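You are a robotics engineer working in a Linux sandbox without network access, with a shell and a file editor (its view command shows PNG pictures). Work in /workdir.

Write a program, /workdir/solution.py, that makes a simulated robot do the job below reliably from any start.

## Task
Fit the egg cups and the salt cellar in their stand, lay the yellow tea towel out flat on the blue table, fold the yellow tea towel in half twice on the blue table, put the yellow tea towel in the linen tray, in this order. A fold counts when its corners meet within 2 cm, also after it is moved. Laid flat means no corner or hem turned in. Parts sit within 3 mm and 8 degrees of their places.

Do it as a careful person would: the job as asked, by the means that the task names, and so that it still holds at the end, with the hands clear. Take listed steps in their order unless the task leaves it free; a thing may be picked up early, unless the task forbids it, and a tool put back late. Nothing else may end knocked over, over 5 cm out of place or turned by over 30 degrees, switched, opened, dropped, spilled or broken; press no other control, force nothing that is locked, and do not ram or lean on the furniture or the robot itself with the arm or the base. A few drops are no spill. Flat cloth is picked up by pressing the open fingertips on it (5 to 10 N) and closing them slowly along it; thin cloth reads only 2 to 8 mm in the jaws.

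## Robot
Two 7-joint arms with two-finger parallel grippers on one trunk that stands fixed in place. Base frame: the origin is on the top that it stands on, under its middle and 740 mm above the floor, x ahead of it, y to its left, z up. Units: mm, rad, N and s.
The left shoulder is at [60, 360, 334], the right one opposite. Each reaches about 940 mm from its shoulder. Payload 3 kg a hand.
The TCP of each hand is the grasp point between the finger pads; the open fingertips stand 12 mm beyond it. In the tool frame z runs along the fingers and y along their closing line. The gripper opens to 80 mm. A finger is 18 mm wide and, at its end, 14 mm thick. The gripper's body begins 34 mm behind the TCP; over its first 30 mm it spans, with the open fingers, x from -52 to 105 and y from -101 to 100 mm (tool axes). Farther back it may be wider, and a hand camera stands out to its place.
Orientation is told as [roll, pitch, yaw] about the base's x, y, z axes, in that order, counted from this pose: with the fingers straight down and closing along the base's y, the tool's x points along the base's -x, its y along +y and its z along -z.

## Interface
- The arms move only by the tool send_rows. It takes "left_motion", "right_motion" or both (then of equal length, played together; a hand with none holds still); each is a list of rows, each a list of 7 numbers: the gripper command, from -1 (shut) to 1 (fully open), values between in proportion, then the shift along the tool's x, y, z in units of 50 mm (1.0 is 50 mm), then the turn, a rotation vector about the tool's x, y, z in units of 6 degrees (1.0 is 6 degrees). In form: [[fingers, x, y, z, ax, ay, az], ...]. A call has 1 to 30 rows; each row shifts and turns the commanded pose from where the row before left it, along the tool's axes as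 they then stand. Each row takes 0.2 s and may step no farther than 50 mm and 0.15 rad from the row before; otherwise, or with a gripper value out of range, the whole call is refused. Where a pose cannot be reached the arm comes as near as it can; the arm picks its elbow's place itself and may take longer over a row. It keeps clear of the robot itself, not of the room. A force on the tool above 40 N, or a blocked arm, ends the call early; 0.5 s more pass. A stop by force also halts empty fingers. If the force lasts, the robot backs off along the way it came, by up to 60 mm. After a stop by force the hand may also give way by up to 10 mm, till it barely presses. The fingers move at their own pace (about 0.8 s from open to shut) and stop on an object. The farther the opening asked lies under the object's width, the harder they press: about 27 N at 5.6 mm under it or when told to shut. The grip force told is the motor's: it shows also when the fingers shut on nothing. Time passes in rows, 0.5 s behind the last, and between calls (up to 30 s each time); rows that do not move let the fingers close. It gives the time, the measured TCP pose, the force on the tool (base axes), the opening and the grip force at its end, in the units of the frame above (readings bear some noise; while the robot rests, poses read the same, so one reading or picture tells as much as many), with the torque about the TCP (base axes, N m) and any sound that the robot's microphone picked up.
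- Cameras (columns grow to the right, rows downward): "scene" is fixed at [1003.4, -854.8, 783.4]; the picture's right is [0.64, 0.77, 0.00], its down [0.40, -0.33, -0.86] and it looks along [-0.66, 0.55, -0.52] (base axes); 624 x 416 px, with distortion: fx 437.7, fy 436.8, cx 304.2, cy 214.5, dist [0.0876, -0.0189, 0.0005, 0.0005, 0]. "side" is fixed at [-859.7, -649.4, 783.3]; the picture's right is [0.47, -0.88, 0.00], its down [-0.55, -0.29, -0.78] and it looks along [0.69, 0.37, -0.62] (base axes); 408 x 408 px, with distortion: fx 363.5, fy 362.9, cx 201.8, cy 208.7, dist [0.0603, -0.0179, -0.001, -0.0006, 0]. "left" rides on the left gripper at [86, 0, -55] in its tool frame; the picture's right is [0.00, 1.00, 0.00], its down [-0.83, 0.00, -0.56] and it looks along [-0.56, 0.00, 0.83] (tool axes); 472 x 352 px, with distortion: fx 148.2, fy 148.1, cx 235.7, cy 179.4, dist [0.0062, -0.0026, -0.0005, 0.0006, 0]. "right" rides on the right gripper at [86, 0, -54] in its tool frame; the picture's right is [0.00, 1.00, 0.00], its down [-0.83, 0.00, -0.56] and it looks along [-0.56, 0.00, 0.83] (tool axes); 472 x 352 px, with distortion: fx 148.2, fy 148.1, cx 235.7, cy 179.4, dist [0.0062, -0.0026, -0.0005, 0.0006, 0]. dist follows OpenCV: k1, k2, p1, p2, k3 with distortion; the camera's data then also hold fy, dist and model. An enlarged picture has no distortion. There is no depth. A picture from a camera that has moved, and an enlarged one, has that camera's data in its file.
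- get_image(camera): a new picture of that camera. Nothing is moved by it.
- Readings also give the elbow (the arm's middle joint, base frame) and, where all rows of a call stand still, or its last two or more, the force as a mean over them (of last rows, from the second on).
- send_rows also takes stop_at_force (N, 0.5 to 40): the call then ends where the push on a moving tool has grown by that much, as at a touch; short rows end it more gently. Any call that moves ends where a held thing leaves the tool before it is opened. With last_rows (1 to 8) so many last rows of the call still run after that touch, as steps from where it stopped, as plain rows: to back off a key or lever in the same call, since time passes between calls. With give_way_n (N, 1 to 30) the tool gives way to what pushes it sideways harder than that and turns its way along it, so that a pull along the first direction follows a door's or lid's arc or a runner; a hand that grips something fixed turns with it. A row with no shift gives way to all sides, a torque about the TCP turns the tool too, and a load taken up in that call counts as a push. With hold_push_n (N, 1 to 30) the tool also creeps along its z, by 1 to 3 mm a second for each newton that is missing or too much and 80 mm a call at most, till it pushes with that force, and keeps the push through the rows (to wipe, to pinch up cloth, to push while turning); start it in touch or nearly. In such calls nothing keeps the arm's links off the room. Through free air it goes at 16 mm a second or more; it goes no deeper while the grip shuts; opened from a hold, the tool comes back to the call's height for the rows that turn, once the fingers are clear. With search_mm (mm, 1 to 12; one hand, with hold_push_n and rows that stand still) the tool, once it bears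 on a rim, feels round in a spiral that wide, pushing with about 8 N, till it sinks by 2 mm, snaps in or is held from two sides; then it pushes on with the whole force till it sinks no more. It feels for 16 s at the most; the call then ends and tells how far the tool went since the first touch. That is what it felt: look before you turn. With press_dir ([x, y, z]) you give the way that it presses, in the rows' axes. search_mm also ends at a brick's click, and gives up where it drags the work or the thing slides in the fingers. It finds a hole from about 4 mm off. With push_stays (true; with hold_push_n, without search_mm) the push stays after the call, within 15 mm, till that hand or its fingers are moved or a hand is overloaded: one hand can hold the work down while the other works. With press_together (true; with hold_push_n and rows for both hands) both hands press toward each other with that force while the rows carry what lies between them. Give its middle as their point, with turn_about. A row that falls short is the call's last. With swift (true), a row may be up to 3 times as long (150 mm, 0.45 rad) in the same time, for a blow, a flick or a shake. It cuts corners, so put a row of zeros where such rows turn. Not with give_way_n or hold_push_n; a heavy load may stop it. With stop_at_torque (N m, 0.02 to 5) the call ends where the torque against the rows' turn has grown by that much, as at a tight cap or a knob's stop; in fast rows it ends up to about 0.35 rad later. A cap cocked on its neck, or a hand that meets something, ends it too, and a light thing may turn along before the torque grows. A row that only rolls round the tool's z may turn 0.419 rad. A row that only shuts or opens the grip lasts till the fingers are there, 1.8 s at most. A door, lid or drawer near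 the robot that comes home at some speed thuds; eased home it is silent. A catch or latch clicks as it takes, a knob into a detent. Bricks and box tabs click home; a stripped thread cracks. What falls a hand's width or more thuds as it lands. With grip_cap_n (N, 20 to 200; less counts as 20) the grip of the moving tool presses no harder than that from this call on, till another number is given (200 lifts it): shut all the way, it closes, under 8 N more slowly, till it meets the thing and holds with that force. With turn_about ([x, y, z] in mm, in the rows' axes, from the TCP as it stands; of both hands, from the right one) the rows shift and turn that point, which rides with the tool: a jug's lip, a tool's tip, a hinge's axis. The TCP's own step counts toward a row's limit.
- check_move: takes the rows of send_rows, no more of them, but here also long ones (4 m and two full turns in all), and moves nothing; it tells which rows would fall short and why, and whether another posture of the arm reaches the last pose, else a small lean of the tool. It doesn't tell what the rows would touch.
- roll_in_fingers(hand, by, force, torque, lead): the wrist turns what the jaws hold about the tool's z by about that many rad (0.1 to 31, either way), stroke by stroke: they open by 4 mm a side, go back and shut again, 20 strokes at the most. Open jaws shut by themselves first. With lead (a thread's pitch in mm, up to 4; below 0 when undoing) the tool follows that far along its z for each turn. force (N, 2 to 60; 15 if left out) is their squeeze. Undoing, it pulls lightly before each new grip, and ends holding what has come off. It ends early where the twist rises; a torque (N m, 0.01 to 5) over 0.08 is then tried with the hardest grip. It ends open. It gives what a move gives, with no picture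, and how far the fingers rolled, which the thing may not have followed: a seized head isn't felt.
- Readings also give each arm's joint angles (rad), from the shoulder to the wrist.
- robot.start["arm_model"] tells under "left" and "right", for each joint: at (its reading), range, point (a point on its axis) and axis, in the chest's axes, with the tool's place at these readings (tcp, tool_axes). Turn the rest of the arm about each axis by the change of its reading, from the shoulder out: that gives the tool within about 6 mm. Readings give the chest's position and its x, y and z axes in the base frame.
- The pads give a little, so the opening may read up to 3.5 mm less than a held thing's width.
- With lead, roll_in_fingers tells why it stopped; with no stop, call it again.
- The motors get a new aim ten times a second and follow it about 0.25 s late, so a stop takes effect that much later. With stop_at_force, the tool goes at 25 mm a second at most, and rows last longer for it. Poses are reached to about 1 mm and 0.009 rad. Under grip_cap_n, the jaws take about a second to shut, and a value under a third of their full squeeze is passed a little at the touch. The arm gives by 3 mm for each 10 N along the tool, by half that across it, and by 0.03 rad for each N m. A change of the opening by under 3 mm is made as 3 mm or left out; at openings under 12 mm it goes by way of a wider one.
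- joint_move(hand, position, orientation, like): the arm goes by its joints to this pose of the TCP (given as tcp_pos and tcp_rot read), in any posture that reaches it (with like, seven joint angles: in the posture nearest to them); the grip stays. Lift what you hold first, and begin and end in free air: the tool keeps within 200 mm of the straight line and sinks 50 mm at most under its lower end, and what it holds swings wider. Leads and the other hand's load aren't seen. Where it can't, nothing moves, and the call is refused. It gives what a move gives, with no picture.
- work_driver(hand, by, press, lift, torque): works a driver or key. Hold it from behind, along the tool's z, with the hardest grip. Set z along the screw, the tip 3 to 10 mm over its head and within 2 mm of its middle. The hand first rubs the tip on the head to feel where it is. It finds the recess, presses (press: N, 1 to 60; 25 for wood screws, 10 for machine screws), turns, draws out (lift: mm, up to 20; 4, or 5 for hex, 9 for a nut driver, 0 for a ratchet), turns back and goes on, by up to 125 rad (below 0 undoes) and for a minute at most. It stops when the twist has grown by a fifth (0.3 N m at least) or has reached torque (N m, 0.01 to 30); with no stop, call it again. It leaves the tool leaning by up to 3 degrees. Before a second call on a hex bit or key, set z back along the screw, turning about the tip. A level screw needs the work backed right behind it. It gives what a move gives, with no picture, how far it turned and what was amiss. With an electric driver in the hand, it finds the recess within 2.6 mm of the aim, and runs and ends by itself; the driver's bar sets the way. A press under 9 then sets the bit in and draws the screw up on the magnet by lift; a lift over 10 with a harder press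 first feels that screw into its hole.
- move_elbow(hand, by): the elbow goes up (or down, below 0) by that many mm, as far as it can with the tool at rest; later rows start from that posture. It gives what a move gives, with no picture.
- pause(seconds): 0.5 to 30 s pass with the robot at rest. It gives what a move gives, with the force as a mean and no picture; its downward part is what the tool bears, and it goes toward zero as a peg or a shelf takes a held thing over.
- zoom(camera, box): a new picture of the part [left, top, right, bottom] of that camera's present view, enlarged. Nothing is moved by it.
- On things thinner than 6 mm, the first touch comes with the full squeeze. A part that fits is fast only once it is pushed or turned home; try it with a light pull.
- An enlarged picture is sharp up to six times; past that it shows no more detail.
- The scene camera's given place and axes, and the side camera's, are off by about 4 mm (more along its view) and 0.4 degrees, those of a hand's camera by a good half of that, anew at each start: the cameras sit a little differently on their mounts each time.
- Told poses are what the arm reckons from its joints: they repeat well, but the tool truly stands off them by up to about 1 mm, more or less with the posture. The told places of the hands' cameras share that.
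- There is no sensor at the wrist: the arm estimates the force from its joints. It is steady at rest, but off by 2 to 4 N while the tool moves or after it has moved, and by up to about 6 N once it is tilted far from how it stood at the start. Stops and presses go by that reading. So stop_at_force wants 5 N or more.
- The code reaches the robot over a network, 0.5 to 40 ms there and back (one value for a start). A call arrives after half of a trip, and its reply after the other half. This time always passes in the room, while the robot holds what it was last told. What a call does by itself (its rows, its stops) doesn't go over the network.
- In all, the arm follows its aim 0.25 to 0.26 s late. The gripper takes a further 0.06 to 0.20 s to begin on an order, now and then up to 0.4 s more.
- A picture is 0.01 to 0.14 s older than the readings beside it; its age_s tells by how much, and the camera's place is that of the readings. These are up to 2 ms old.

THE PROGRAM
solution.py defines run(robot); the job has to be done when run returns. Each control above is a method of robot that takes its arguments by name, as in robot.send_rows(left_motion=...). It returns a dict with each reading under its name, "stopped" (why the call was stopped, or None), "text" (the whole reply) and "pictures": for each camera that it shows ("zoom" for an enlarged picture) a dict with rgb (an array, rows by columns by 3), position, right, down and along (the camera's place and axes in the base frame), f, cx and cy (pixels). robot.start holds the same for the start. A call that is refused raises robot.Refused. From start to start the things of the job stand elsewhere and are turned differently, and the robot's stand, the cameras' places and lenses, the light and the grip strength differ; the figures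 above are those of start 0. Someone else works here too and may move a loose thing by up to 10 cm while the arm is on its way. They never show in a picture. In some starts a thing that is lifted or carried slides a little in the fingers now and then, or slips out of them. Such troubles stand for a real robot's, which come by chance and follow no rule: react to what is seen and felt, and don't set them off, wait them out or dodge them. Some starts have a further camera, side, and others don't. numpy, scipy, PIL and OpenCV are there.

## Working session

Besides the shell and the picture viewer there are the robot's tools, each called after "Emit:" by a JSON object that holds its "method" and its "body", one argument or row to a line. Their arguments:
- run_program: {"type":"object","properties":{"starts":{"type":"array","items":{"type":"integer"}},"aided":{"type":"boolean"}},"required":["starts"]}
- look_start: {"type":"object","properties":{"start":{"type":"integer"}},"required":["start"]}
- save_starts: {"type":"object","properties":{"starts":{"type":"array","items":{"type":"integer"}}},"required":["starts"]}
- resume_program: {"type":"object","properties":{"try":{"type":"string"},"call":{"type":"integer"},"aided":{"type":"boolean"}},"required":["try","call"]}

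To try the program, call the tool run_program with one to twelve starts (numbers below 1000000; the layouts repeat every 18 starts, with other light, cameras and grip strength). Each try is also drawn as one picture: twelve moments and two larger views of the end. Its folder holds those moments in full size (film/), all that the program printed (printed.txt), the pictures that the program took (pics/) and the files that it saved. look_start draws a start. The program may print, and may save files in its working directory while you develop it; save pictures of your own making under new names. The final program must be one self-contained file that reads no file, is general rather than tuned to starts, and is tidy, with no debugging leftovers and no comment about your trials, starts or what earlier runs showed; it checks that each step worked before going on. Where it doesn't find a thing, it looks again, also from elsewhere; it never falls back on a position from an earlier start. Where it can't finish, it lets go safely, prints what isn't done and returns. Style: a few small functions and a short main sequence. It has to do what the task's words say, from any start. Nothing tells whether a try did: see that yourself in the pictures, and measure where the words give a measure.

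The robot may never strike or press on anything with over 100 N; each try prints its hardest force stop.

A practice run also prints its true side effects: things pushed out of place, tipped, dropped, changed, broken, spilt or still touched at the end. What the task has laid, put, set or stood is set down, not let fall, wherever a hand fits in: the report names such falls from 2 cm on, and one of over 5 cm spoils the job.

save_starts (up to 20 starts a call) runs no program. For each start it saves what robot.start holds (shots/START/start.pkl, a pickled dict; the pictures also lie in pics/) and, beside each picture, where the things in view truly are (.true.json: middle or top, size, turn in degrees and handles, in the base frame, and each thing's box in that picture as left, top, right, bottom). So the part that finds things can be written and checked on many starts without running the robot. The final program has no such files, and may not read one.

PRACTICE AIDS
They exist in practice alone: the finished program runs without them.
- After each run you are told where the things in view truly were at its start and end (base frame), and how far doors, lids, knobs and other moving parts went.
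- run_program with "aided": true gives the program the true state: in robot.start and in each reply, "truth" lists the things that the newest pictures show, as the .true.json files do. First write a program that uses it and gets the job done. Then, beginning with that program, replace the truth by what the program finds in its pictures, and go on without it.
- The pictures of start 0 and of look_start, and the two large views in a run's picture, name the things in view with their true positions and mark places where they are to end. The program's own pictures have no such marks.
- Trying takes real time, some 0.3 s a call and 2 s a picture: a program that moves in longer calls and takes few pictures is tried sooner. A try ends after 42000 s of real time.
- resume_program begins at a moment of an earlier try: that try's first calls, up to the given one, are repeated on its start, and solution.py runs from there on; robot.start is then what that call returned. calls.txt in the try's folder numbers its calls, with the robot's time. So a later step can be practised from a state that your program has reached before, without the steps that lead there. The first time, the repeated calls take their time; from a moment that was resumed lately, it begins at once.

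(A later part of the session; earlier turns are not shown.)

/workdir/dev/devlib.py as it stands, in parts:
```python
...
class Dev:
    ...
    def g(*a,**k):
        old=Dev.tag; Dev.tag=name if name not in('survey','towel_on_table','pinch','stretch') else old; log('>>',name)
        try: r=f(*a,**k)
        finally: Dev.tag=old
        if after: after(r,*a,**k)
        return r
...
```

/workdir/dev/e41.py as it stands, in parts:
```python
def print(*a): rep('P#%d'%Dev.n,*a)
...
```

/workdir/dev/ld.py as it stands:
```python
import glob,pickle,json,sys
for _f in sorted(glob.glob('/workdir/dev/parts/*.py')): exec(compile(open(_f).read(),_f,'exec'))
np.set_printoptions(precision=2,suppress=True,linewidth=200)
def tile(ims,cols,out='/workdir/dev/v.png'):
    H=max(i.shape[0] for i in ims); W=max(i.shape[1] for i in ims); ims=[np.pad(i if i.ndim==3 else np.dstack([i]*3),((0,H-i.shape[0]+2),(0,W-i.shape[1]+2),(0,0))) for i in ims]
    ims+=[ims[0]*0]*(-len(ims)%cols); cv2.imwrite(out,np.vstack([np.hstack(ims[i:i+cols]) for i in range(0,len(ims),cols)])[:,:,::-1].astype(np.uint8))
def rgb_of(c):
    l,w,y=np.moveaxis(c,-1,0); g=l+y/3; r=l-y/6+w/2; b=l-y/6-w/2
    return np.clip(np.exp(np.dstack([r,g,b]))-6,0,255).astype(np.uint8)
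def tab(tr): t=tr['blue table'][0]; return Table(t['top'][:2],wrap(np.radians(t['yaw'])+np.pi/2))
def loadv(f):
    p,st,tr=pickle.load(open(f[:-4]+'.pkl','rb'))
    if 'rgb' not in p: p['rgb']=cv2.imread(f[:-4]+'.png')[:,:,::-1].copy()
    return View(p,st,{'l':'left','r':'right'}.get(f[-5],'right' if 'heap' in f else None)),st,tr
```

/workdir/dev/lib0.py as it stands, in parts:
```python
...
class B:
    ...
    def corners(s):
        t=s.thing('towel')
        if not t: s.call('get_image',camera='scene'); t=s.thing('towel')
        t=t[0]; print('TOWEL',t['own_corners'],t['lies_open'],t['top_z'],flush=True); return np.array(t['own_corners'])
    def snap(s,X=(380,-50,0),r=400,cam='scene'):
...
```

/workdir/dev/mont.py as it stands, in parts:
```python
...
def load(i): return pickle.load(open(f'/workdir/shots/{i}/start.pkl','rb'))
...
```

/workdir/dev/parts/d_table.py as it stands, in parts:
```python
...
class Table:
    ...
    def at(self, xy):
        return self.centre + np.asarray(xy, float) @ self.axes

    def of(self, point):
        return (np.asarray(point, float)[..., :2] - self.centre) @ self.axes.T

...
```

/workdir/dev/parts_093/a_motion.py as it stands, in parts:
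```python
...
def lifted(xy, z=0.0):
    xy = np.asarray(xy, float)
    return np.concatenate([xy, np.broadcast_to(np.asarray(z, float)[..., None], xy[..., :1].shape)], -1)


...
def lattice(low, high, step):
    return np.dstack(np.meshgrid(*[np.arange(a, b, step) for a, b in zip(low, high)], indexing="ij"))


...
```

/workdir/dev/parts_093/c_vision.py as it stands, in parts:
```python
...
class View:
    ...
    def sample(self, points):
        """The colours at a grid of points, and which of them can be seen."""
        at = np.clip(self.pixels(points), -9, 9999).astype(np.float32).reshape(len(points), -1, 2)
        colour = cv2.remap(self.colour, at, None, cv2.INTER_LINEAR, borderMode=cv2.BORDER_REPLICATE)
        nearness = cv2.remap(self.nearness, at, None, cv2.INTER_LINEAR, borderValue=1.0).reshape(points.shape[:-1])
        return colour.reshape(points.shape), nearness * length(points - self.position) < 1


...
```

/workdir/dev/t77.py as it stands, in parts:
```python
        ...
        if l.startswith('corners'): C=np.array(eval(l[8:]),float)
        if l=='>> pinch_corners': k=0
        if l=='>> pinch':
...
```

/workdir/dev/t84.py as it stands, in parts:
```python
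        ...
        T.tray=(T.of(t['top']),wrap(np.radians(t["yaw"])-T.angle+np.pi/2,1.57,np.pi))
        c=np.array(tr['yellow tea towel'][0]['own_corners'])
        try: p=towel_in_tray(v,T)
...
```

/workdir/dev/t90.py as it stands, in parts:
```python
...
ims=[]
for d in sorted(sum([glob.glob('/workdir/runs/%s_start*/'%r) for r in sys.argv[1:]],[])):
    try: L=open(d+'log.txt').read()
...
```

```bash
cd /workdir/dev; python3 - <<'E'
from ld import *
import re
ims=[]
for s,ns in ((250,range(155,230)),(261,range(203,274))):
    d='/workdir/runs/094_start%d/'%s; k=0
    for n,f in re.findall(r'#(\d+) (s\d+_\w*_[lrs])\n',open(d+'log.txt').read()):
        if int(n) in ns and 'tray' not in f and not f.endswith('__r') and not f.endswith('flatten_r'):
            v,st,tr=loadv(d+f+'.png'); T=tab(tr); g=lattice((-80,-250),(440,450),2.2)
            c=np.array(tr['yellow tea towel'][0]['own_corners']); print(s,n,f,np.c_[T.of(c),c[:,2]].astype(int).tolist())
            im=rgb_of(v.sample(lifted(T.at(g),3.))[0]).copy(); cv2.putText(im,'%d #%s'%(s,n),(5,18),0,.6,(0,0,255),2); ims.append(im); k+=1
    ims+=[ims[0]*0]*(-k%3)
tile(ims,6)
E
grep -c 'REP out' ../runs/0[789]*/log.txt | awk -F: '{s+=$2} END{print s}'
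```

```text
250 158 s30__l [[2, -27, 1], [-7, 63, 15], [215, 77, 1], [148, 172, 1]]
250 177 s32_hold_corners_r [[257, 28, 1], [236, 187, 1], [155, 298, 321], [126, 374, 105]]
250 196 s33_upper_flap_s [[66, -219, 60], [280, -15, 6], [78, 324, 48], [209, 209, 2]]
250 197 s34_upper_flap_s [[66, -219, 60], [280, -15, 6], [78, 324, 48], [209, 209, 2]]
250 203 s35_lay_out_by_flap_l [[66, -220, 60], [298, -80, 6], [27, 287, 1], [181, 156, 2]]
250 228 s36_flatten_l [[423, 109, -724], [286, 170, -726], [528, 118, -734], [249, 155, -739]]
261 206 s34__l [[-16, 17, 13], [65, 142, 1], [259, 102, 6], [199, 28, 34]]
261 225 s36_hold_corners_r [[239, -34, 1], [222, 168, 3], [120, 367, 329], [82, 337, 38]]
261 241 s37_upper_flap_s [[64, -193, 47], [294, -9, 3], [63, 393, 49], [316, 190, 2]]
261 242 s38_upper_flap_s [[64, -193, 47], [294, -9, 3], [63, 393, 49], [316, 190, 2]]
261 247 s39_lay_out_by_flap_r [[60, -184, 13], [292, -7, 3], [64, 393, 49], [318, 193, 2]]
261 272 s40_flatten_l [[499, 3, -739], [273, -40, -725], [395, 90, -739], [502, -118, -739]]
186
```

View /workdir/dev/v.png

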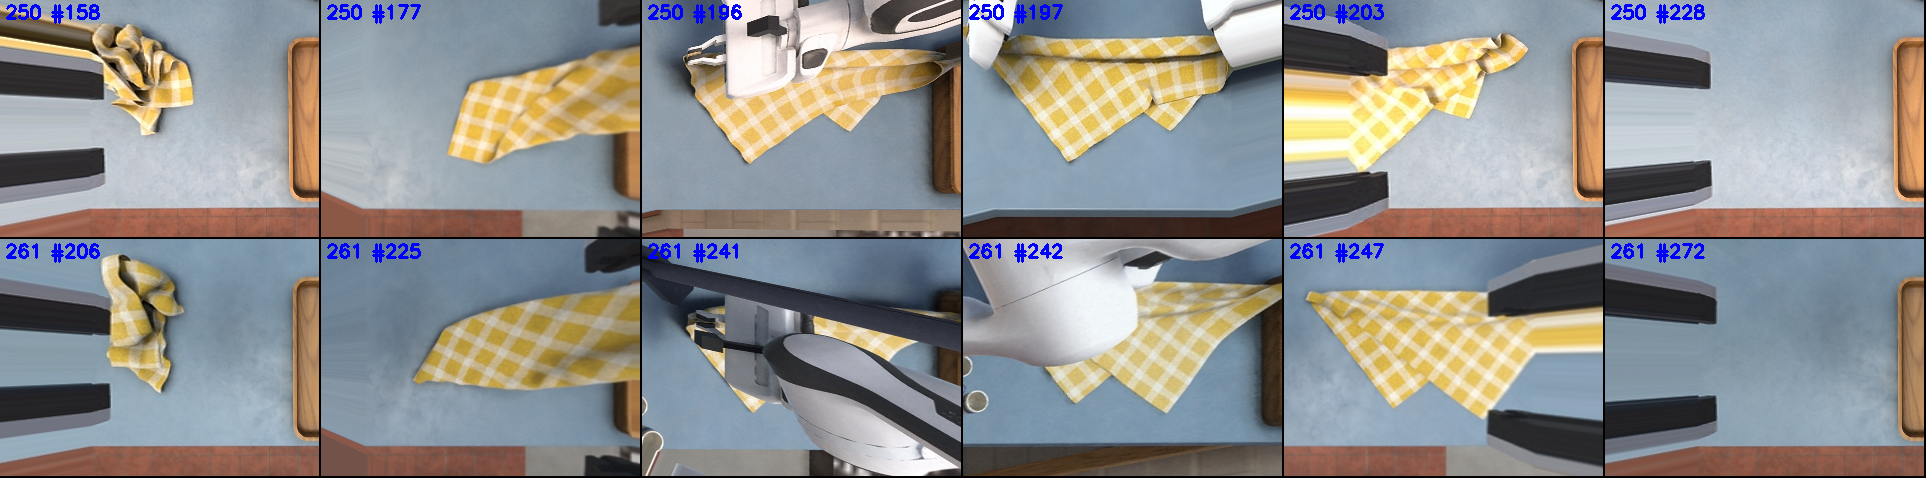

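```bash
cd /workdir/dev; cat > t92.py <<'E'
from ld import *
import re
ims=[]
for d in sorted(sum([glob.glob('/workdir/runs/%s_start*/'%r) for r in sys.argv[1:]],[])):
    try: L=open(d+'log.txt').read()
    except: continue
    out=[]
    for m in re.finditer('REP out',L):
        n=re.findall(r'#(\d+) (s\d+_\w*_[lr])\n',L[m.start():])[:2]
        if len(n)<2: continue
        kind='f' if L.rfind('>> lay_out_by_flap',0,m.start())>L.rfind('>> pinch_corners',0,m.start()) else 'c'
        if kind=='f' and L.rfind('REP DIAG',0,m.start())>L.rfind('>> upper_flap',0,m.start()): kind='d'
        p,st,tr=pickle.load(open(d+n[0][1]+'.pkl','rb')); T=tab(tr); t=tr['yellow tea towel'][0]; c=np.array(t['own_corners']); c=np.c_[T.of(c),c[:,2]]
        out.append('%s(%d z%d x%d)'%(kind,t['lies_open']*100,c[:,2].min(),np.sort(c[:,0])[1]))
        if c[:,2].min()<-100 or np.sort(c[:,0])[1]>150:
            V=[loadv(d+f+'.png')[0] for _,f in n]; g=lattice((-20,-230),(460,430),2.8); P=lifted(T.at(g),3.)
            im=np.where((g[...,1:]>100),rgb_of(V[0].sample(P)[0]),rgb_of(V[1].sample(P)[0])).copy(); cv2.putText(im,d[14:17]+' '+d[-4:-1]+' '+out[-1],(2,14),0,.45,(0,0,255),1); ims.append(im)
    print(d[14:17],d[-4:-1],*out)
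tile(ims[:42],7)
E
python3 t92.py 087 088 093 094
```

```text
087 202
087 204 c(96 z1 x18) c(89 z1 x22) c(90 z1 x58) c(87 z1 x60) c(79 z1 x98)
087 205 c(94 z1 x31) c(91 z1 x28) c(89 z1 x25) c(84 z1 x65) c(94 z1 x20) c(82 z1 x82)
087 206 c(91 z5 x29)
087 207 c(91 z1 x28) c(90 z1 x48) c(89 z1 x29) c(83 z1 x53)
087 209 c(92 z1 x24) c(94 z1 x17)
087 210 c(99 z2 x6) c(98 z5 x20)
087 212 c(98 z4 x5) c(98 z3 x7) c(99 z2 x2)
087 213 c(89 z1 x26)
087 217 c(93 z1 x16) c(90 z1 x62) c(93 z1 x18) c(93 z1 x38) c(91 z1 x16) c(87 z1 x62)
087 219 c(97 z1 x12) c(87 z1 x55) c(90 z1 x26) c(91 z1 x19)
087 221 c(99 z1 x20)
088 204 f(71 z-155 x211) c(86 z-68 x108)
088 205 f(83 z-51 x98)
088 212 f(77 z-66 x146) c(87 z-70 x97) c(87 z-54 x89)
088 215 f(83 z-49 x94) c(78 z-79 x167) d(80 z-105 x145) c(89 z-66 x105) c(91 z-61 x94)
088 216 f(85 z-78 x111)
088 218 f(84 z-62 x100) c(89 z-70 x102) c(93 z-36 x91) c(87 z-65 x105)
088 220 f(86 z-64 x94)
088 226 f(80 z-69 x103) c(87 z-57 x91) c(85 z-78 x115) c(88 z-52 x84) d(86 z-67 x101)
088 227 f(88 z-54 x90)
088 229 f(83 z-65 x99) f(86 z-60 x107) c(83 z-81 x122) c(90 z-63 x102) c(87 z-53 x93)
088 231 f(84 z-65 x107)
088 235 f(78 z-90 x146)
093 234 f(87 z-58 x95) f(86 z-66 x100) c(88 z-53 x88)
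093 236 f(87 z-51 x89)
093 237 f(81 z-52 x122)
093 239 f(82 z-98 x132)
093 240
093 242 f(86 z-56 x94) c(87 z-73 x108) f(73 z-99 x223) c(76 z-105 x169) c(91 z-54 x94) c(83 z-67 x120)
093 243 f(76 z-141 x179)
093 246 f(88 z-44 x84)
093 247 f(78 z-120 x161) c(83 z-69 x98) f(80 z-75 x149) c(81 z-111 x153)
093 250 f(87 z-62 x94)
093 251 f(81 z-55 x118)
093 253 f(81 z-89 x123) f(86 z-56 x89)
094 188 f(84 z-56 x94)
094 192 f(79 z-76 x113)
094 212 f(43 z-72 x273) f(85 z-68 x101)
094 234 f(44 z-72 x172) f(86 z-52 x86)
094 240 f(26 z-70 x354) f(56 z-53 x215)
094 247 f(77 z-110 x148)
094 250 f(19 z-739 x286)
094 251 f(83 z-61 x97)
094 253 f(81 z-65 x109)
094 256 f(84 z-46 x102) c(86 z-68 x98) c(87 z-62 x96)
094 257 f(79 z-72 x136) c(83 z-83 x127)
094 261 f(18 z-739 x395)
```

View /workdir/dev/v.png

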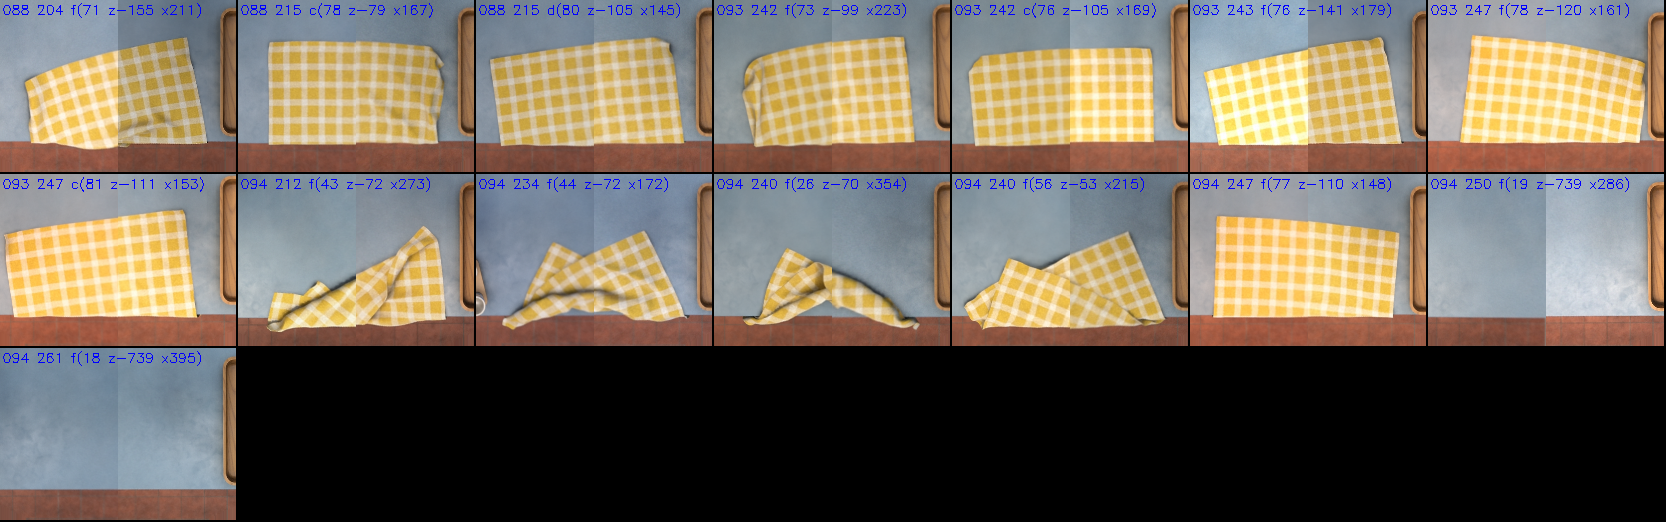

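```bash
cd /workdir/dev; wc -l parts/*.py; cat parts/g_main.py; cat build.sh
```

```text
   241 parts/a_motion.py
    99 parts/b_arm.py
   130 parts/c_vision.py
   129 parts/d_table.py
   170 parts/e1_reach.py
   261 parts/e2_parts.py
   304 parts/e3_fit.py
    66 parts/f1_tray.py
   686 parts/f2_towel.py
    74 parts/g_main.py
  2160 total


# ---------------------------------------------------------------- the job

ROUNDS = 10


def find_towel(rig, table, attempt):
    """The towel on the blue table, fetched there if need be, and the way in which to look for a corner of it."""
    try:
        patch = survey(rig, table)
        if patch.area > 12000:
            folded = min(patch.misfit(TWICE_FOLDED), patch.misfit(ONCE_FOLDED)) < 30
            return patch, (1.0, 1.0) if folded else heading(2.4 * attempt - 1.6)
    except Trouble:
        pass
    rest(rig, table, "left")
    fetch_towel(rig, table)
    return survey(rig, table), (1.0, 0.25)


def drop_towel(rig, table):
    """Puts down what the hands hold of the towel, in the middle of the table, and lifts them."""
    held = [h for h in HANDS if rig.holds(h)]
    for h in set(HANDS) - set(held):
        with contextlib.suppress(Trouble):
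            rig.grip([h], 40.0)
            rig.rise([h], max(0.0, 160 - rig.aim[h][2]), 24.0)
            if held:
                rest(rig, table, h)
    if held:
        with contextlib.suppress(Trouble):
            lift(rig, table, held, 300)
            for x, z in ((200.0, 330), (90.0, 120)):
                pair = table.pair(np.array([x, MIDDLE]), min(hold(rig, table)[1], 300) if len(held) > 1 else 0, z)
                rig.go({h: [pair[h]] for h in held}, 36.0)
        with contextlib.suppress(Trouble):
            let_go(rig, table, held)
        rig.grip(held, 40.0)


def put_towel_away(rig, table):
    """Lays the towel out, folds it twice and puts it in the tray; if anything goes wrong, it begins again."""
    for attempt in range(ROUNDS):
        try:
            if attempt:
                empty_tray(rig, table)
            slide_tray(rig, table, TRAY_ASIDE)
            patch = flatten(rig, table, *find_towel(rig, table, attempt), from_scratch=attempt % 2 == 0)
            patch = fold_again(rig, table, fold_once(rig, table, patch))
            draw_to_edge(rig, table, patch)
            load_tray(rig, table)
            return check_folds(check_tray(rig, table))
        except (Trouble, ValueError, IndexError) as trouble:
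            print("Beginning again with the towel, because", trouble)
            drop_towel(rig, table)
    raise Trouble("the towel is not folded and in the tray")


def run(robot):
    rig = Rig(robot)
    table = find_table(rig)
    try:
        fill_stand(rig, table)
        see_tray(rig, table)
        home = np.r_[table.tray]
        try:
            put_towel_away(rig, table)
        finally:
            slide_tray(rig, table, (160.0, 280.0, home[2]), home)
        check_tray(rig, table)
    except Trouble as trouble:
        print("The job is not done:", trouble)
        drop_towel(rig, table)
#!/bin/bash
cd /workdir/dev; cat parts/*.py devlib.py "$@" > ../solution.py; (cd /tmp; python3 -c "import runpy; runpy.run_path('/workdir/solution.py'); print('loads')"); date
```

```bash
cd /workdir/dev; sed -n 1,420p parts/f2_towel.py
```

```text
# ---------------------------------------------------------------- seeing the towel

TOWEL = np.array([351.0, 511.0])
FRONT, NEAR_HEM, MIDDLE = TABLE_HALF[0], 8.0, 100.0
EDGE_BLUR = 4.5
RELAYS = 12
NEAR_CORNER, FAR_CORNER = {"left": 0, "right": 3}, {"left": 1, "right": 2}
FLAP_WAYS = {"left": (0.9, 0.45), "right": (0.9, -0.45)}


class Patch:
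    """The points of the table's frame that the towel covers. Corners go: near left, far left, far right, near right."""

    def __init__(self, grid, mask, colour):
        self.points = grid[mask]
        self.area = mask.sum() * (grid[1, 0, 0] - grid[0, 0, 0]) ** 2
        if self.area < 1500:
            raise Trouble("the towel is not to be seen")
        rim = mask & ~ndimage.binary_erosion(mask)
        kernel = disc(int(36 / (grid[1, 0, 0] - grid[0, 0, 0]))).astype(np.float32)
        cover = cv2.filter2D(mask.astype(np.float32), -1, kernel / kernel.sum(), borderType=cv2.BORDER_CONSTANT)
        self.edge, self.angles = grid[rim], 2 * np.pi * cover[rim]
        self.tips = np.array([self.farthest(way) for way in QUARTERS])
        self.turn = angle_of(across(self.tips[2:].sum(0) - self.tips[:2].sum(0)))
        self.corners = np.array([self.corner(tip, way) for tip, way in zip(self.tips, QUARTERS)])
        self.near, self.far = self.corners[[0, 3]].mean(0), self.corners[[1, 2]].mean(0)
        self.curls, self.sides = length(self.tips - self.corners), length(self.corners - np.roll(self.corners, 1, axis=0))
        slope = np.dot(np.dstack(np.gradient(ndimage.gaussian_filter(colour[..., 1], 1)))[mask], [1, 1j])
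        self.weave = slope ** 4 / np.maximum(abs(slope), 1e-6) ** 2

    def farthest(self, way, sharpness=0.0, foot=None):
        """The end that lies farthest along a way, with a gain for being pointed; given an arm's foot, within its reach."""
        beyond = 0.0 if foot is None else np.maximum(10 * (self.edge[:, 0] > FRONT - 8), abs(length(self.edge - foot) - 470) - 280)
        return self.edge[np.argmax(self.edge @ unit(way) - sharpness * self.angles - 3 * beyond)]

    def corner(self, tip, way):
        """Where the two edges beside a tip would meet."""
        local = turned(self.edge - tip, -self.turn) * way
        beside = (local > -20) & (abs(local[:, ::-1] + 55) < 30)
        return tip + turned(way * (local * beside).sum(0) / np.maximum(beside.sum(0), 1), self.turn)

    def inward(self, tip):
        return unit(self.points[length(self.points - tip) < 50].mean(0) - tip)

    def brink(self, point, inward):
        """Where the line along which a way leads in through a point crosses the edge."""
        beside = self.edge[abs((self.edge - point) @ across(inward)) < 10] - point
        return point + inward * np.percentile((beside @ inward)[beside @ inward < 40], 50)

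    def checks(self, point):
        """The way that the checks run round a point, as a complex number of four times that angle."""
        return np.exp(1j * np.angle(self.weave[length(self.points - point) < 42].sum()))

    def misfits(self, size):
        """How far the corners lie from those of such a rectangle, as much of it as is over the table."""
        corners = self.corners.copy()
        for far, near in ((1, 0), (2, 3)):
            side, over = corners[far] - corners[near], max(self.tips[far, 0], corners[far, 0]) > FRONT - 7
            corners[far] += unit(side) * max(0.0, size[0] - length(side)) * over
        corners, ideal = corners - corners.mean(0), QUARTERS * size / 2
        turn = np.arctan2((across(ideal) * corners).sum(), (ideal * corners).sum())
        return length(turned(ideal, turn) - corners)

    def misfit(self, size):
        return self.misfits(size).max()

    def flaws(self):
        """How much is amiss at each corner of the towel, laid out."""
        return np.maximum(self.misfits(TOWEL), self.curls + 2)

    def is_gathered(self):
        return self.misfit(TOWEL) > 26 or self.sides[::2].mean() < TOWEL[1] - 22

    def is_flat(self):
        whole = (self.sides > np.tile(TOWEL[::-1], 2) - 12).all() and self.area > 0.95 * TOWEL.prod()
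        return whole and self.flaws().max() < 9.5 and self.tips[:, 0].max() < FRONT - 4


def towel_in(views, table):
    grid = lattice((-160, -330), (FRONT - 1, 560), 2.0)
    colour, seen = top_view(views, lifted(table.at(grid), 3.0))
    free = seen & (inside(grid, *table.tray, TRAY_HALF) < -5) & (inside(table.at(grid), *table.stand, STAND.half) < -8)
    yellow = (free & (colour[..., 1] > 0.6) & (colour[..., 2] > 0.25)).astype(np.uint8)
    cloth = (free & (colour[..., 1] > 0.25)).astype(np.uint8) & cv2.dilate(yellow, disc(14))
    return Patch(grid, main_part(cv2.morphologyEx(cloth, cv2.MORPH_OPEN, disc(1)), yellow), colour)


def front_edge(view, table):
    """A point of the table's front edge, from where a view shows it bare; or None."""
    grid = lattice((FRONT - 26, -260), (FRONT + 26, 460), 1.0)[:, ::6]
    colour, seen = view.sample(lifted(table.at(grid)))
    grid, warmth = grid[:, seen.all(0)], colour[:, seen.all(0), 1]
    inner, outer = warmth[:6].mean(0), warmth[-6:].mean(0)
    bare = (inner < inner.min(initial=0.1) + 0.15) & (outer > inner + 0.35)
    if bare.sum() > 6:
        widths = np.clip((outer - warmth)[:, bare] / (outer - inner)[bare], 0, 1).sum(0)
        return np.median(grid[0, bare] + np.outer(widths - EDGE_BLUR, (1, 0)), axis=0)
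    return None


def towel_on_table(rig, table, hands=HANDS):
    """The towel, as those hands see it from where they are."""
    views = []
    for h in hands:
        y = table.of(rig.aim[h])[1]
        field = [(x, y + SIDE[h] * dy) for x in (-110, 400) for dy in (-215 if len(hands) > 1 else -290, 150)]
        views.append(look(rig, h, lifted(table.at(field))))
        views[-1].position[:2] -= turned(rig.camera_error[h], rig.aim[h][3])
    points = [point for point in (front_edge(view, table) for view in views) if point is not None]
    if len(points) == 2 and points[0][1] - points[1][1] > 300:
        table.set_front(*points)
    return towel_in(views, table)


def check_cameras(rig, table):
    """Finds how far off the hands' cameras see the towel under them, from two looks with a quarter turn between."""
    first = dict(rig.aim)
    windows = {h: lifted(lattice(p[:2] - 60, p[:2] + 60, 1.0), 3.0) for h, p in first.items()}

    def checks():
        return {h: look(rig, h, w[::20, ::20].reshape(-1, 3)).sample(w)[0][..., 1].copy() for h, w in windows.items()}

    before = checks()
    rig.go({h: [table.pose(h, table.of(p), p[2], p[3] - table.angle + np.pi / 2)] for h, p in first.items()})
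    for h, after in checks().items():
        match = cv2.matchTemplate(after, before[h][14:-14, 14:-14], cv2.TM_CCOEFF_NORMED)
        weights = np.maximum(0, match - match.max() + 0.02)
        shift = turned(np.array(ndimage.center_of_mass(weights)) - 14, -first[h][3])
        if match.max() > 0.7:
            rig.camera_error[h] = -(shift + across(shift)) / 2
    rig.go({h: [p] for h, p in first.items()})


def survey(rig, table, hands=HANDS, middle=MIDDLE, spread=215.0):
    """Looks down on the towel from over its two ends."""
    lift(rig, table, hands, 130)
    goals = {h: [table.pose(h, (190, middle + spread * SIDE[h]), 300, -SIDE[h] * np.pi / 2)] for h in hands}
    away = [h for h in hands if length((rig.aim[h] - goals[h][0])[:2]) > 450 or length(rig.aim[h][4:]) > 0.3]
    if 0 < len(away) < len(hands):
        rig.go({OTHER[away[0]]: goals[OTHER[away[0]]]})
    for h in away:
        hover(rig, table, h, table.of(goals[h][0]), 300, -SIDE[h] * np.pi / 2)
    rig.go(goals)
    straighten(rig, table, hands)
    return towel_on_table(rig, table, hands)


def survey_laid(rig, table):
    """Looks down on the towel; when it first lies spread out, the hands' cameras are checked on it."""
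    patch = survey(rig, table)
    if patch.area < 0.8 * TOWEL.prod() or all(error.any() for error in rig.camera_error.values()):
        return patch
    check_cameras(rig, table)
    return towel_on_table(rig, table)


def towel_in_heap(rig, table):
    """The towel as the right hand sees it beside the table."""
    grid = lattice((-400, -1300), (420, -450), 3.0)
    colour, seen = look(rig, "right").sample(lifted(table.at(grid), 6.0))
    colour = colour - np.median(colour[seen], axis=0) * [0, 1, 1]
    yellow = (seen & (colour[..., 1] > 0.05) & (colour[..., 2] > 0.2)).astype(np.uint8)
    yellow = cv2.morphologyEx(yellow, cv2.MORPH_OPEN, disc(1))
    return Patch(grid, main_part(cv2.morphologyEx(yellow, cv2.MORPH_CLOSE, disc(6)), yellow), colour)


# ---------------------------------------------------------------- handling the towel

def pinch(rig, table, spots, opening, layers=1, roll=0.0, sweep=0.0, wary=False, rise=39.0):
    """Presses the open fingertips on the cloth, closes them slowly and lifts it a little. Tells which hands missed.

    Each hand has a spot: its point, and the way along which it closes. With roll, the finger that this way
    points from is the lower one; with sweep, the other one does that much more of the closing. Fingers that have
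    shut while rubbing on the table often hold feebly, and are shut anew just above it. Near its own foot an arm
    is stiff and chatters on cloth, so it presses less there.
    """
    poses, above, drift, depths = {}, {}, {}, {}
    for h, (point, way) in spots.items():
        yaw = wrap(angle_of(way) + np.pi / 2, rig.aim[h][3] - table.angle, np.pi)
        poses[h], above[h] = table.pose(h, point, 15, yaw), [table.pose(h, point, 100, yaw)]
        poses[h][2] = tip_drop(poses[h]) + 3.0 + 1.2 * layers
        poses[h][4:] += roll * way @ table.axes
        drift[h] = lifted(sweep / 2 * way @ table.axes)
        depths[h] = np.interp(length(point - table.of(SHOULDER[h])), (250, 410, 440), (1.1, 1.7, 2.3))
        rig.opening[h] = opening
    rig.go(above)
    rig.raise_elbows(poses)
    if wary:
        rig.move({h: [p] for h, p in poses.items()}, stop_at_force=10.0)
    else:
        rig.come_down({h: shifted(p, dz=25) for h, p in poses.items()})
        rig.move({h: [p] for h, p in poses.items()}, step=6.0)
    for less in (0.0, 0.6, 1.2):
        widths = {h: [*np.linspace(rig.opening[h], min(rig.opening[h], 12), 7)[1:], 0, 0] for h in poses}
        stopped = rig.press({h: depth - less for h, depth in depths.items()}) or rig.jaws(widths, drift)
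        if not stopped or max(map(rig.width, poses)) < 12:
            break
    rig.opening.update(dict.fromkeys(poses, 0.0))
    rig.rise(poses, 3)
    for _ in range(2):
        slack = [h for h in poses if rig.width(h) > 1.2 and not rig.holds(h, 12.0)]
        if slack:
            rig.jaws({h: [rig.width(h) + 4.5] for h in slack})
            rig.grip(slack, 0.0)
    rig.rise(poses, rise)
    return [h for h in poses if not rig.holds(h, 2.8)]


def pinch_tip(rig, table, hand, patch, tip, depth, wish):
    """Takes a pointed end of the towel by one of its two hems, with the hand's heading as near to a wish as may be."""
    inward, angle = patch.inward(tip), patch.angles[length(patch.edge - tip).argmin()]
    point = np.minimum(tip + depth * inward, (FRONT - 12, table.tray[0][1] - TRAY_HALF[1] - 48))
    yaws = [angle_of(inward) + side * angle / 2 + back for side in (-1, 1) for back in (0, np.pi)]
    yaw = min(yaws, key=lambda y: strain(hand, table.pose(hand, point, 15, y)) + abs(wrap(y - wish)))
    way = across(heading(yaw)) * np.sign(across(heading(yaw)) @ inward)
    rig.opening[hand] = 50.0
    rig.go({hand: [table.pose(hand, point, 130, yaw)]})
    return not pinch(rig, table, {hand: (point, way)}, 50.0, roll=0.025)


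def take_tip(rig, table, hand, way, middle, patch=None, toward=None):
    """Takes the end of the towel that lies farthest along a way, a little deeper after each miss."""
    for depth in (24.0, 28.0, 33.0, 39.0):
        patch = patch or survey(rig, table, [hand], middle)
        tip = patch.farthest(way, 22.0, table.of(SHOULDER[hand]))
        if pinch_tip(rig, table, hand, patch, tip, depth, -SIDE[hand] * np.pi / 2 if toward is None else angle_of(toward - tip)):
            return
        let_go(rig, table, [hand])
        patch = None
    raise Trouble("a corner of the towel cannot be picked up")


def hold(rig, table):
    """The middle, the span and the turn of the line between the hands."""
    left, right = table.of(rig.aim["left"]), table.of(rig.aim["right"])
    return (left + right) / 2, length(left - right), wrap(angle_of(left - right) - np.pi / 2)


def check_hold(rig, hands=HANDS):
    if not all(rig.holds(h) for h in hands):
        raise Trouble("the towel slipped out of the fingers")


def stretch(rig, table, most):
    """Draws the hands apart till the towel is taut. Tells their span."""
    centre, span, turn = hold(rig, table)
    z = rig.aim["left"][2]
    rig.move({h: [p] for h, p in table.pair(centre, span + 10, z, turn).items()}, step=3.0)
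    rig.move({h: [p] for h, p in table.pair(centre, most, z, turn).items()}, step=10.0, stop_at_force=6.0)
    check_hold(rig)
    return hold(rig, table)[1]


def lay(rig, table, span, profile, y=MIDDLE, step=32.0):
    """Takes the hands, side by side, through a list of x and z."""
    follow(rig, [table.pair(np.array([x, y]), span, z) for x, z in profile], step)
    check_hold(rig)


def let_go(rig, table, hands=HANDS, opening=40.0, away=(0.0, 0.0)):
    """Lowers the hands that hold the towel, opens them, draws them away and lifts them."""
    held = [h for h in hands if rig.holds(h) and rig.aim[h][2] > 46]
    if held:
        rig.go({h: [np.r_[p[:3], rig.aim[h][3], p[4:]]] for h in held
                for p in [table.pose(h, table.of(rig.aim[h]), 45, rig.aim[h][3] - table.angle)]}, step=30.0)
    rig.grip(hands, opening)
    if any(away):
        rig.shift(hands, *np.array(away) @ table.axes, 15, step=24.0)
    lift(rig, table, hands, 130)


# ---------------------------------------------------------------- laying the towel out

def fetch_towel(rig, table):
    """Takes the towel from its heap, by the end that is nearest to the blue table, and draws it onto that."""
    hand = "right"
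    foot = table.of(SHOULDER[hand])
    for attempt in range(6):
        spot = np.array([20.0 - 60 * (attempt % 3), -830.0])
        if not hover(rig, table, hand, spot, 330, angle_of(spot - foot)):
            continue
        heap = towel_in_heap(rig, table)
        from_middle = heap.edge - heap.points.mean(0)
        awkward = np.maximum(0, abs(length(heap.edge - foot) - 450) - 220)
        tip = heap.edge[np.argmax(length(from_middle) + 0.6 * from_middle @ unit((1.0, 1.0)) - 3 * awkward)]
        inward = heap.inward(tip)
        point = tip + (24 + 8 * attempt) * inward
        radial = angle_of(point - foot)
        yaw = radial + np.clip(wrap(angle_of(inward) - radial, 0, np.pi), -0.6, 0.6)
        rig.go({hand: [table.pose(hand, point, 170, yaw)]})
        if not pinch(rig, table, {hand: (point, across(heading(yaw)))}, 56.0, layers=2, wary=True) and carry_over(rig, table):
            return let_go(rig, table, [hand], 80.0, (-45.0, 0.0))
        rig.grip([hand], 56.0)
        lift(rig, table, [hand], 200)
    raise Trouble("the towel cannot be picked up")


def carry_over(rig, table):
    """Lifts the towel clear of everything, and draws it over the front edge. Tells whether it came off its heap."""
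    hand = "right"
    out, radius = heading(bearing(hand, rig.aim[hand])), length(rig.aim[hand][:2] - SHOULDER[hand][:2])
    lift(rig, table, [hand], 200)
    rig.go({hand: [pose(SHOULDER[hand][:2] + out * r, z, rig.aim[hand][3], out * lean)
                   for r, z, lean in ((max(340, radius - 60), 480, 0.1), (400, 740, 0.5))]})
    if not rig.holds(hand):
        return False
    rig.raise_elbows([hand])
    swing(rig, hand, table.pose(hand, (FRONT + 45, -70), 700, 1.2, True), 440, 750)
    rig.go({hand: [table.pose(hand, xy, z, 1.2, z > 100) for xy, z in
                   (((FRONT + 55, 120), 450), ((FRONT + 50, 150), 330), ((60, 50), 390), ((25, 40), 130))]}, step=42.0)
    check_hold(rig, [hand])
    return True


def stretch_diagonal(rig, table, slack_span):
    """Lifts the towel by the two ends that the hands hold, and tells how far apart these are."""
    lift(rig, table, HANDS, 120)
    follow(rig, [table.pair(np.array([190.0, MIDDLE]), slack_span, 370)])
    rig.raise_elbows()
    return stretch(rig, table, 580)


def lay_flaps(rig, table, span):
    """Lays the towel down as it hangs between two ends, drawing it in over the front edge to spread its flaps."""
    lay(rig, table, span - 12, [(FRONT + 45, 370), (FRONT + 45, 175), (FRONT - 15, 150), (120, 75), (65, 60)], MIDDLE - 10)
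    rig.raise_elbows()


def find_tail(rig, table):
    """The end of the towel that trails from the left hand, or None if it hangs too short for the right one."""
    with contextlib.suppress(Trouble):
        tail = survey(rig, table, ["right"], 235.0)
        if tail.points[:, 1].min() < 215:
            return tail
    return None


def hold_corners(rig, table, patch, way):
    """Gets opposite corners into the hands and lays the towel down from them. Hanging, its lowest point is a corner."""
    for attempt in range(5):
        if patch.farthest(way, 22.0)[1] < -20:
            rest(rig, table, "right")
        else:
            rig.go({"right": [table.pose("right", (230, -260), 330, np.pi / 2, True)]})
        take_tip(rig, table, "left", way, 0.0, patch)
        lift(rig, table, ["left"], 150)
        rig.go({"left": [table.pose("left", xy, z, -1.0, True) for xy, z in (((200, 60), 480), ((230, -40), 670))]})
        rig.raise_elbows(["left"])
        rig.go({"left": [table.pose("left", xy, z, -1.0, True) for xy, z in (((235, -50), 610), ((130, 350), 340))]}, 40.0)
        check_hold(rig, ["left"])
        tail = find_tail(rig, table)
        if tail is None:
            rest(rig, table, "right")
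            rig.go({"left": [table.pose("left", xy, z, -1.0, True) for xy, z in (((200, -40), 340), ((200, 230), 110))]}, 40.0)
            let_go(rig, table, ["left"])
            patch, way = survey(rig, table), (0.25, -1.0)
            continue
        take_tip(rig, table, "right", (0.25, -1.0), 235.0, tail)
        span = stretch_diagonal(rig, table, 320)
        lay_flaps(rig, table, span)
        if span > 550:
            return
        let_go(rig, table)
        patch, way = survey(rig, table), (1.0, 0.3 - 0.6 * (attempt % 2))
    raise Trouble("two corners of the towel cannot be got")


def upper_flap(rig, table):
    """The hand on whose side the upper of the two flaps lies: its checks run on where the two overlap."""
    patch = towel_in(fixed_views(rig, square(table.at((220, MIDDLE)), 230, 0)), table)
    tips = {h: patch.farthest(FLAP_WAYS[h], 22.0) for h in HANDS}
    overlap = patch.checks((tips["left"] + tips["right"]) / 2 - [130, 0])
    return min(HANDS, key=lambda h: abs(patch.checks(tips[h] - [48, -14 * SIDE[h]]) - overlap))


def lay_out_by_flap(rig, table, hand):
    """One hand gives up its end of the diagonal for the flap on its side. The two then hold a long edge."""
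    let_go(rig, table, [hand])
    take_tip(rig, table, hand, FLAP_WAYS[hand], MIDDLE, toward=table.of(rig.aim[OTHER[hand]]))
    check_hold(rig)
    lay_out(rig, table)


def lay_out(rig, table):
    """Lets the towel hang from the long hem between the hands, and draws it out till that is over the front edge."""
    lift(rig, table, HANDS, 90)
    for z in (230, 390)[int(hold(rig, table)[0][0] > 190):]:
        follow(rig, [table.pair(np.array([200.0, MIDDLE]), min(hold(rig, table)[1], 430), z)])
        straighten(rig, table)
    span = stretch(rig, table, 496) - 14
    if span < 375:
        raise Trouble("the hands do not hold the long edge of the towel")
    lay(rig, table, span, [(0, 390), (-20, 355), (30, 318), (180, 195), (330, 72), (FRONT + 25, 32)])
    rig.grip(HANDS, 30.0)
    rig.rise(HANDS, 30)


def pinch_corners(rig, table, patch, ends, beside=14, depths=(0, 5, 12)):
    """Takes the long hem that far beside a corner with each of these hands. One that misses tries again, farther in."""
    along = {h: unit(patch.tips[3 - k] - patch.tips[k]) for h, k in ends.items()}
    inward, hands = {h: across(along[h]) * (-1) ** k for h, k in ends.items()}, list(ends)
    for deeper in depths:
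        spots = {h: (patch.tips[ends[h]] + along[h] * (beside + deeper) + inward[h] * (18 + deeper), inward[h]) for h in hands}
        rig.go({h: [table.pose(h, spots[h][0], 130, angle_of(along[h]))] for h in hands})
        hands = pinch(rig, table, spots, 50.0 + deeper, roll=0.025)
        if not hands:
            return True
        let_go(rig, table, hands)
        patch = survey(rig, table, hands)
    let_go(rig, table)
    return False


def relay_by_diagonal(rig, table, patch, sound):
    """Hangs the towel from the far corner on its sound side and from the opposite one, so that the others fall open."""
    other = OTHER[sound]
    if pinch_corners(rig, table, patch, {sound: FAR_CORNER[sound]}):
        rig.shift([sound], *np.array([-45.0, -55 * SIDE[sound]]) @ table.axes, 30)
```

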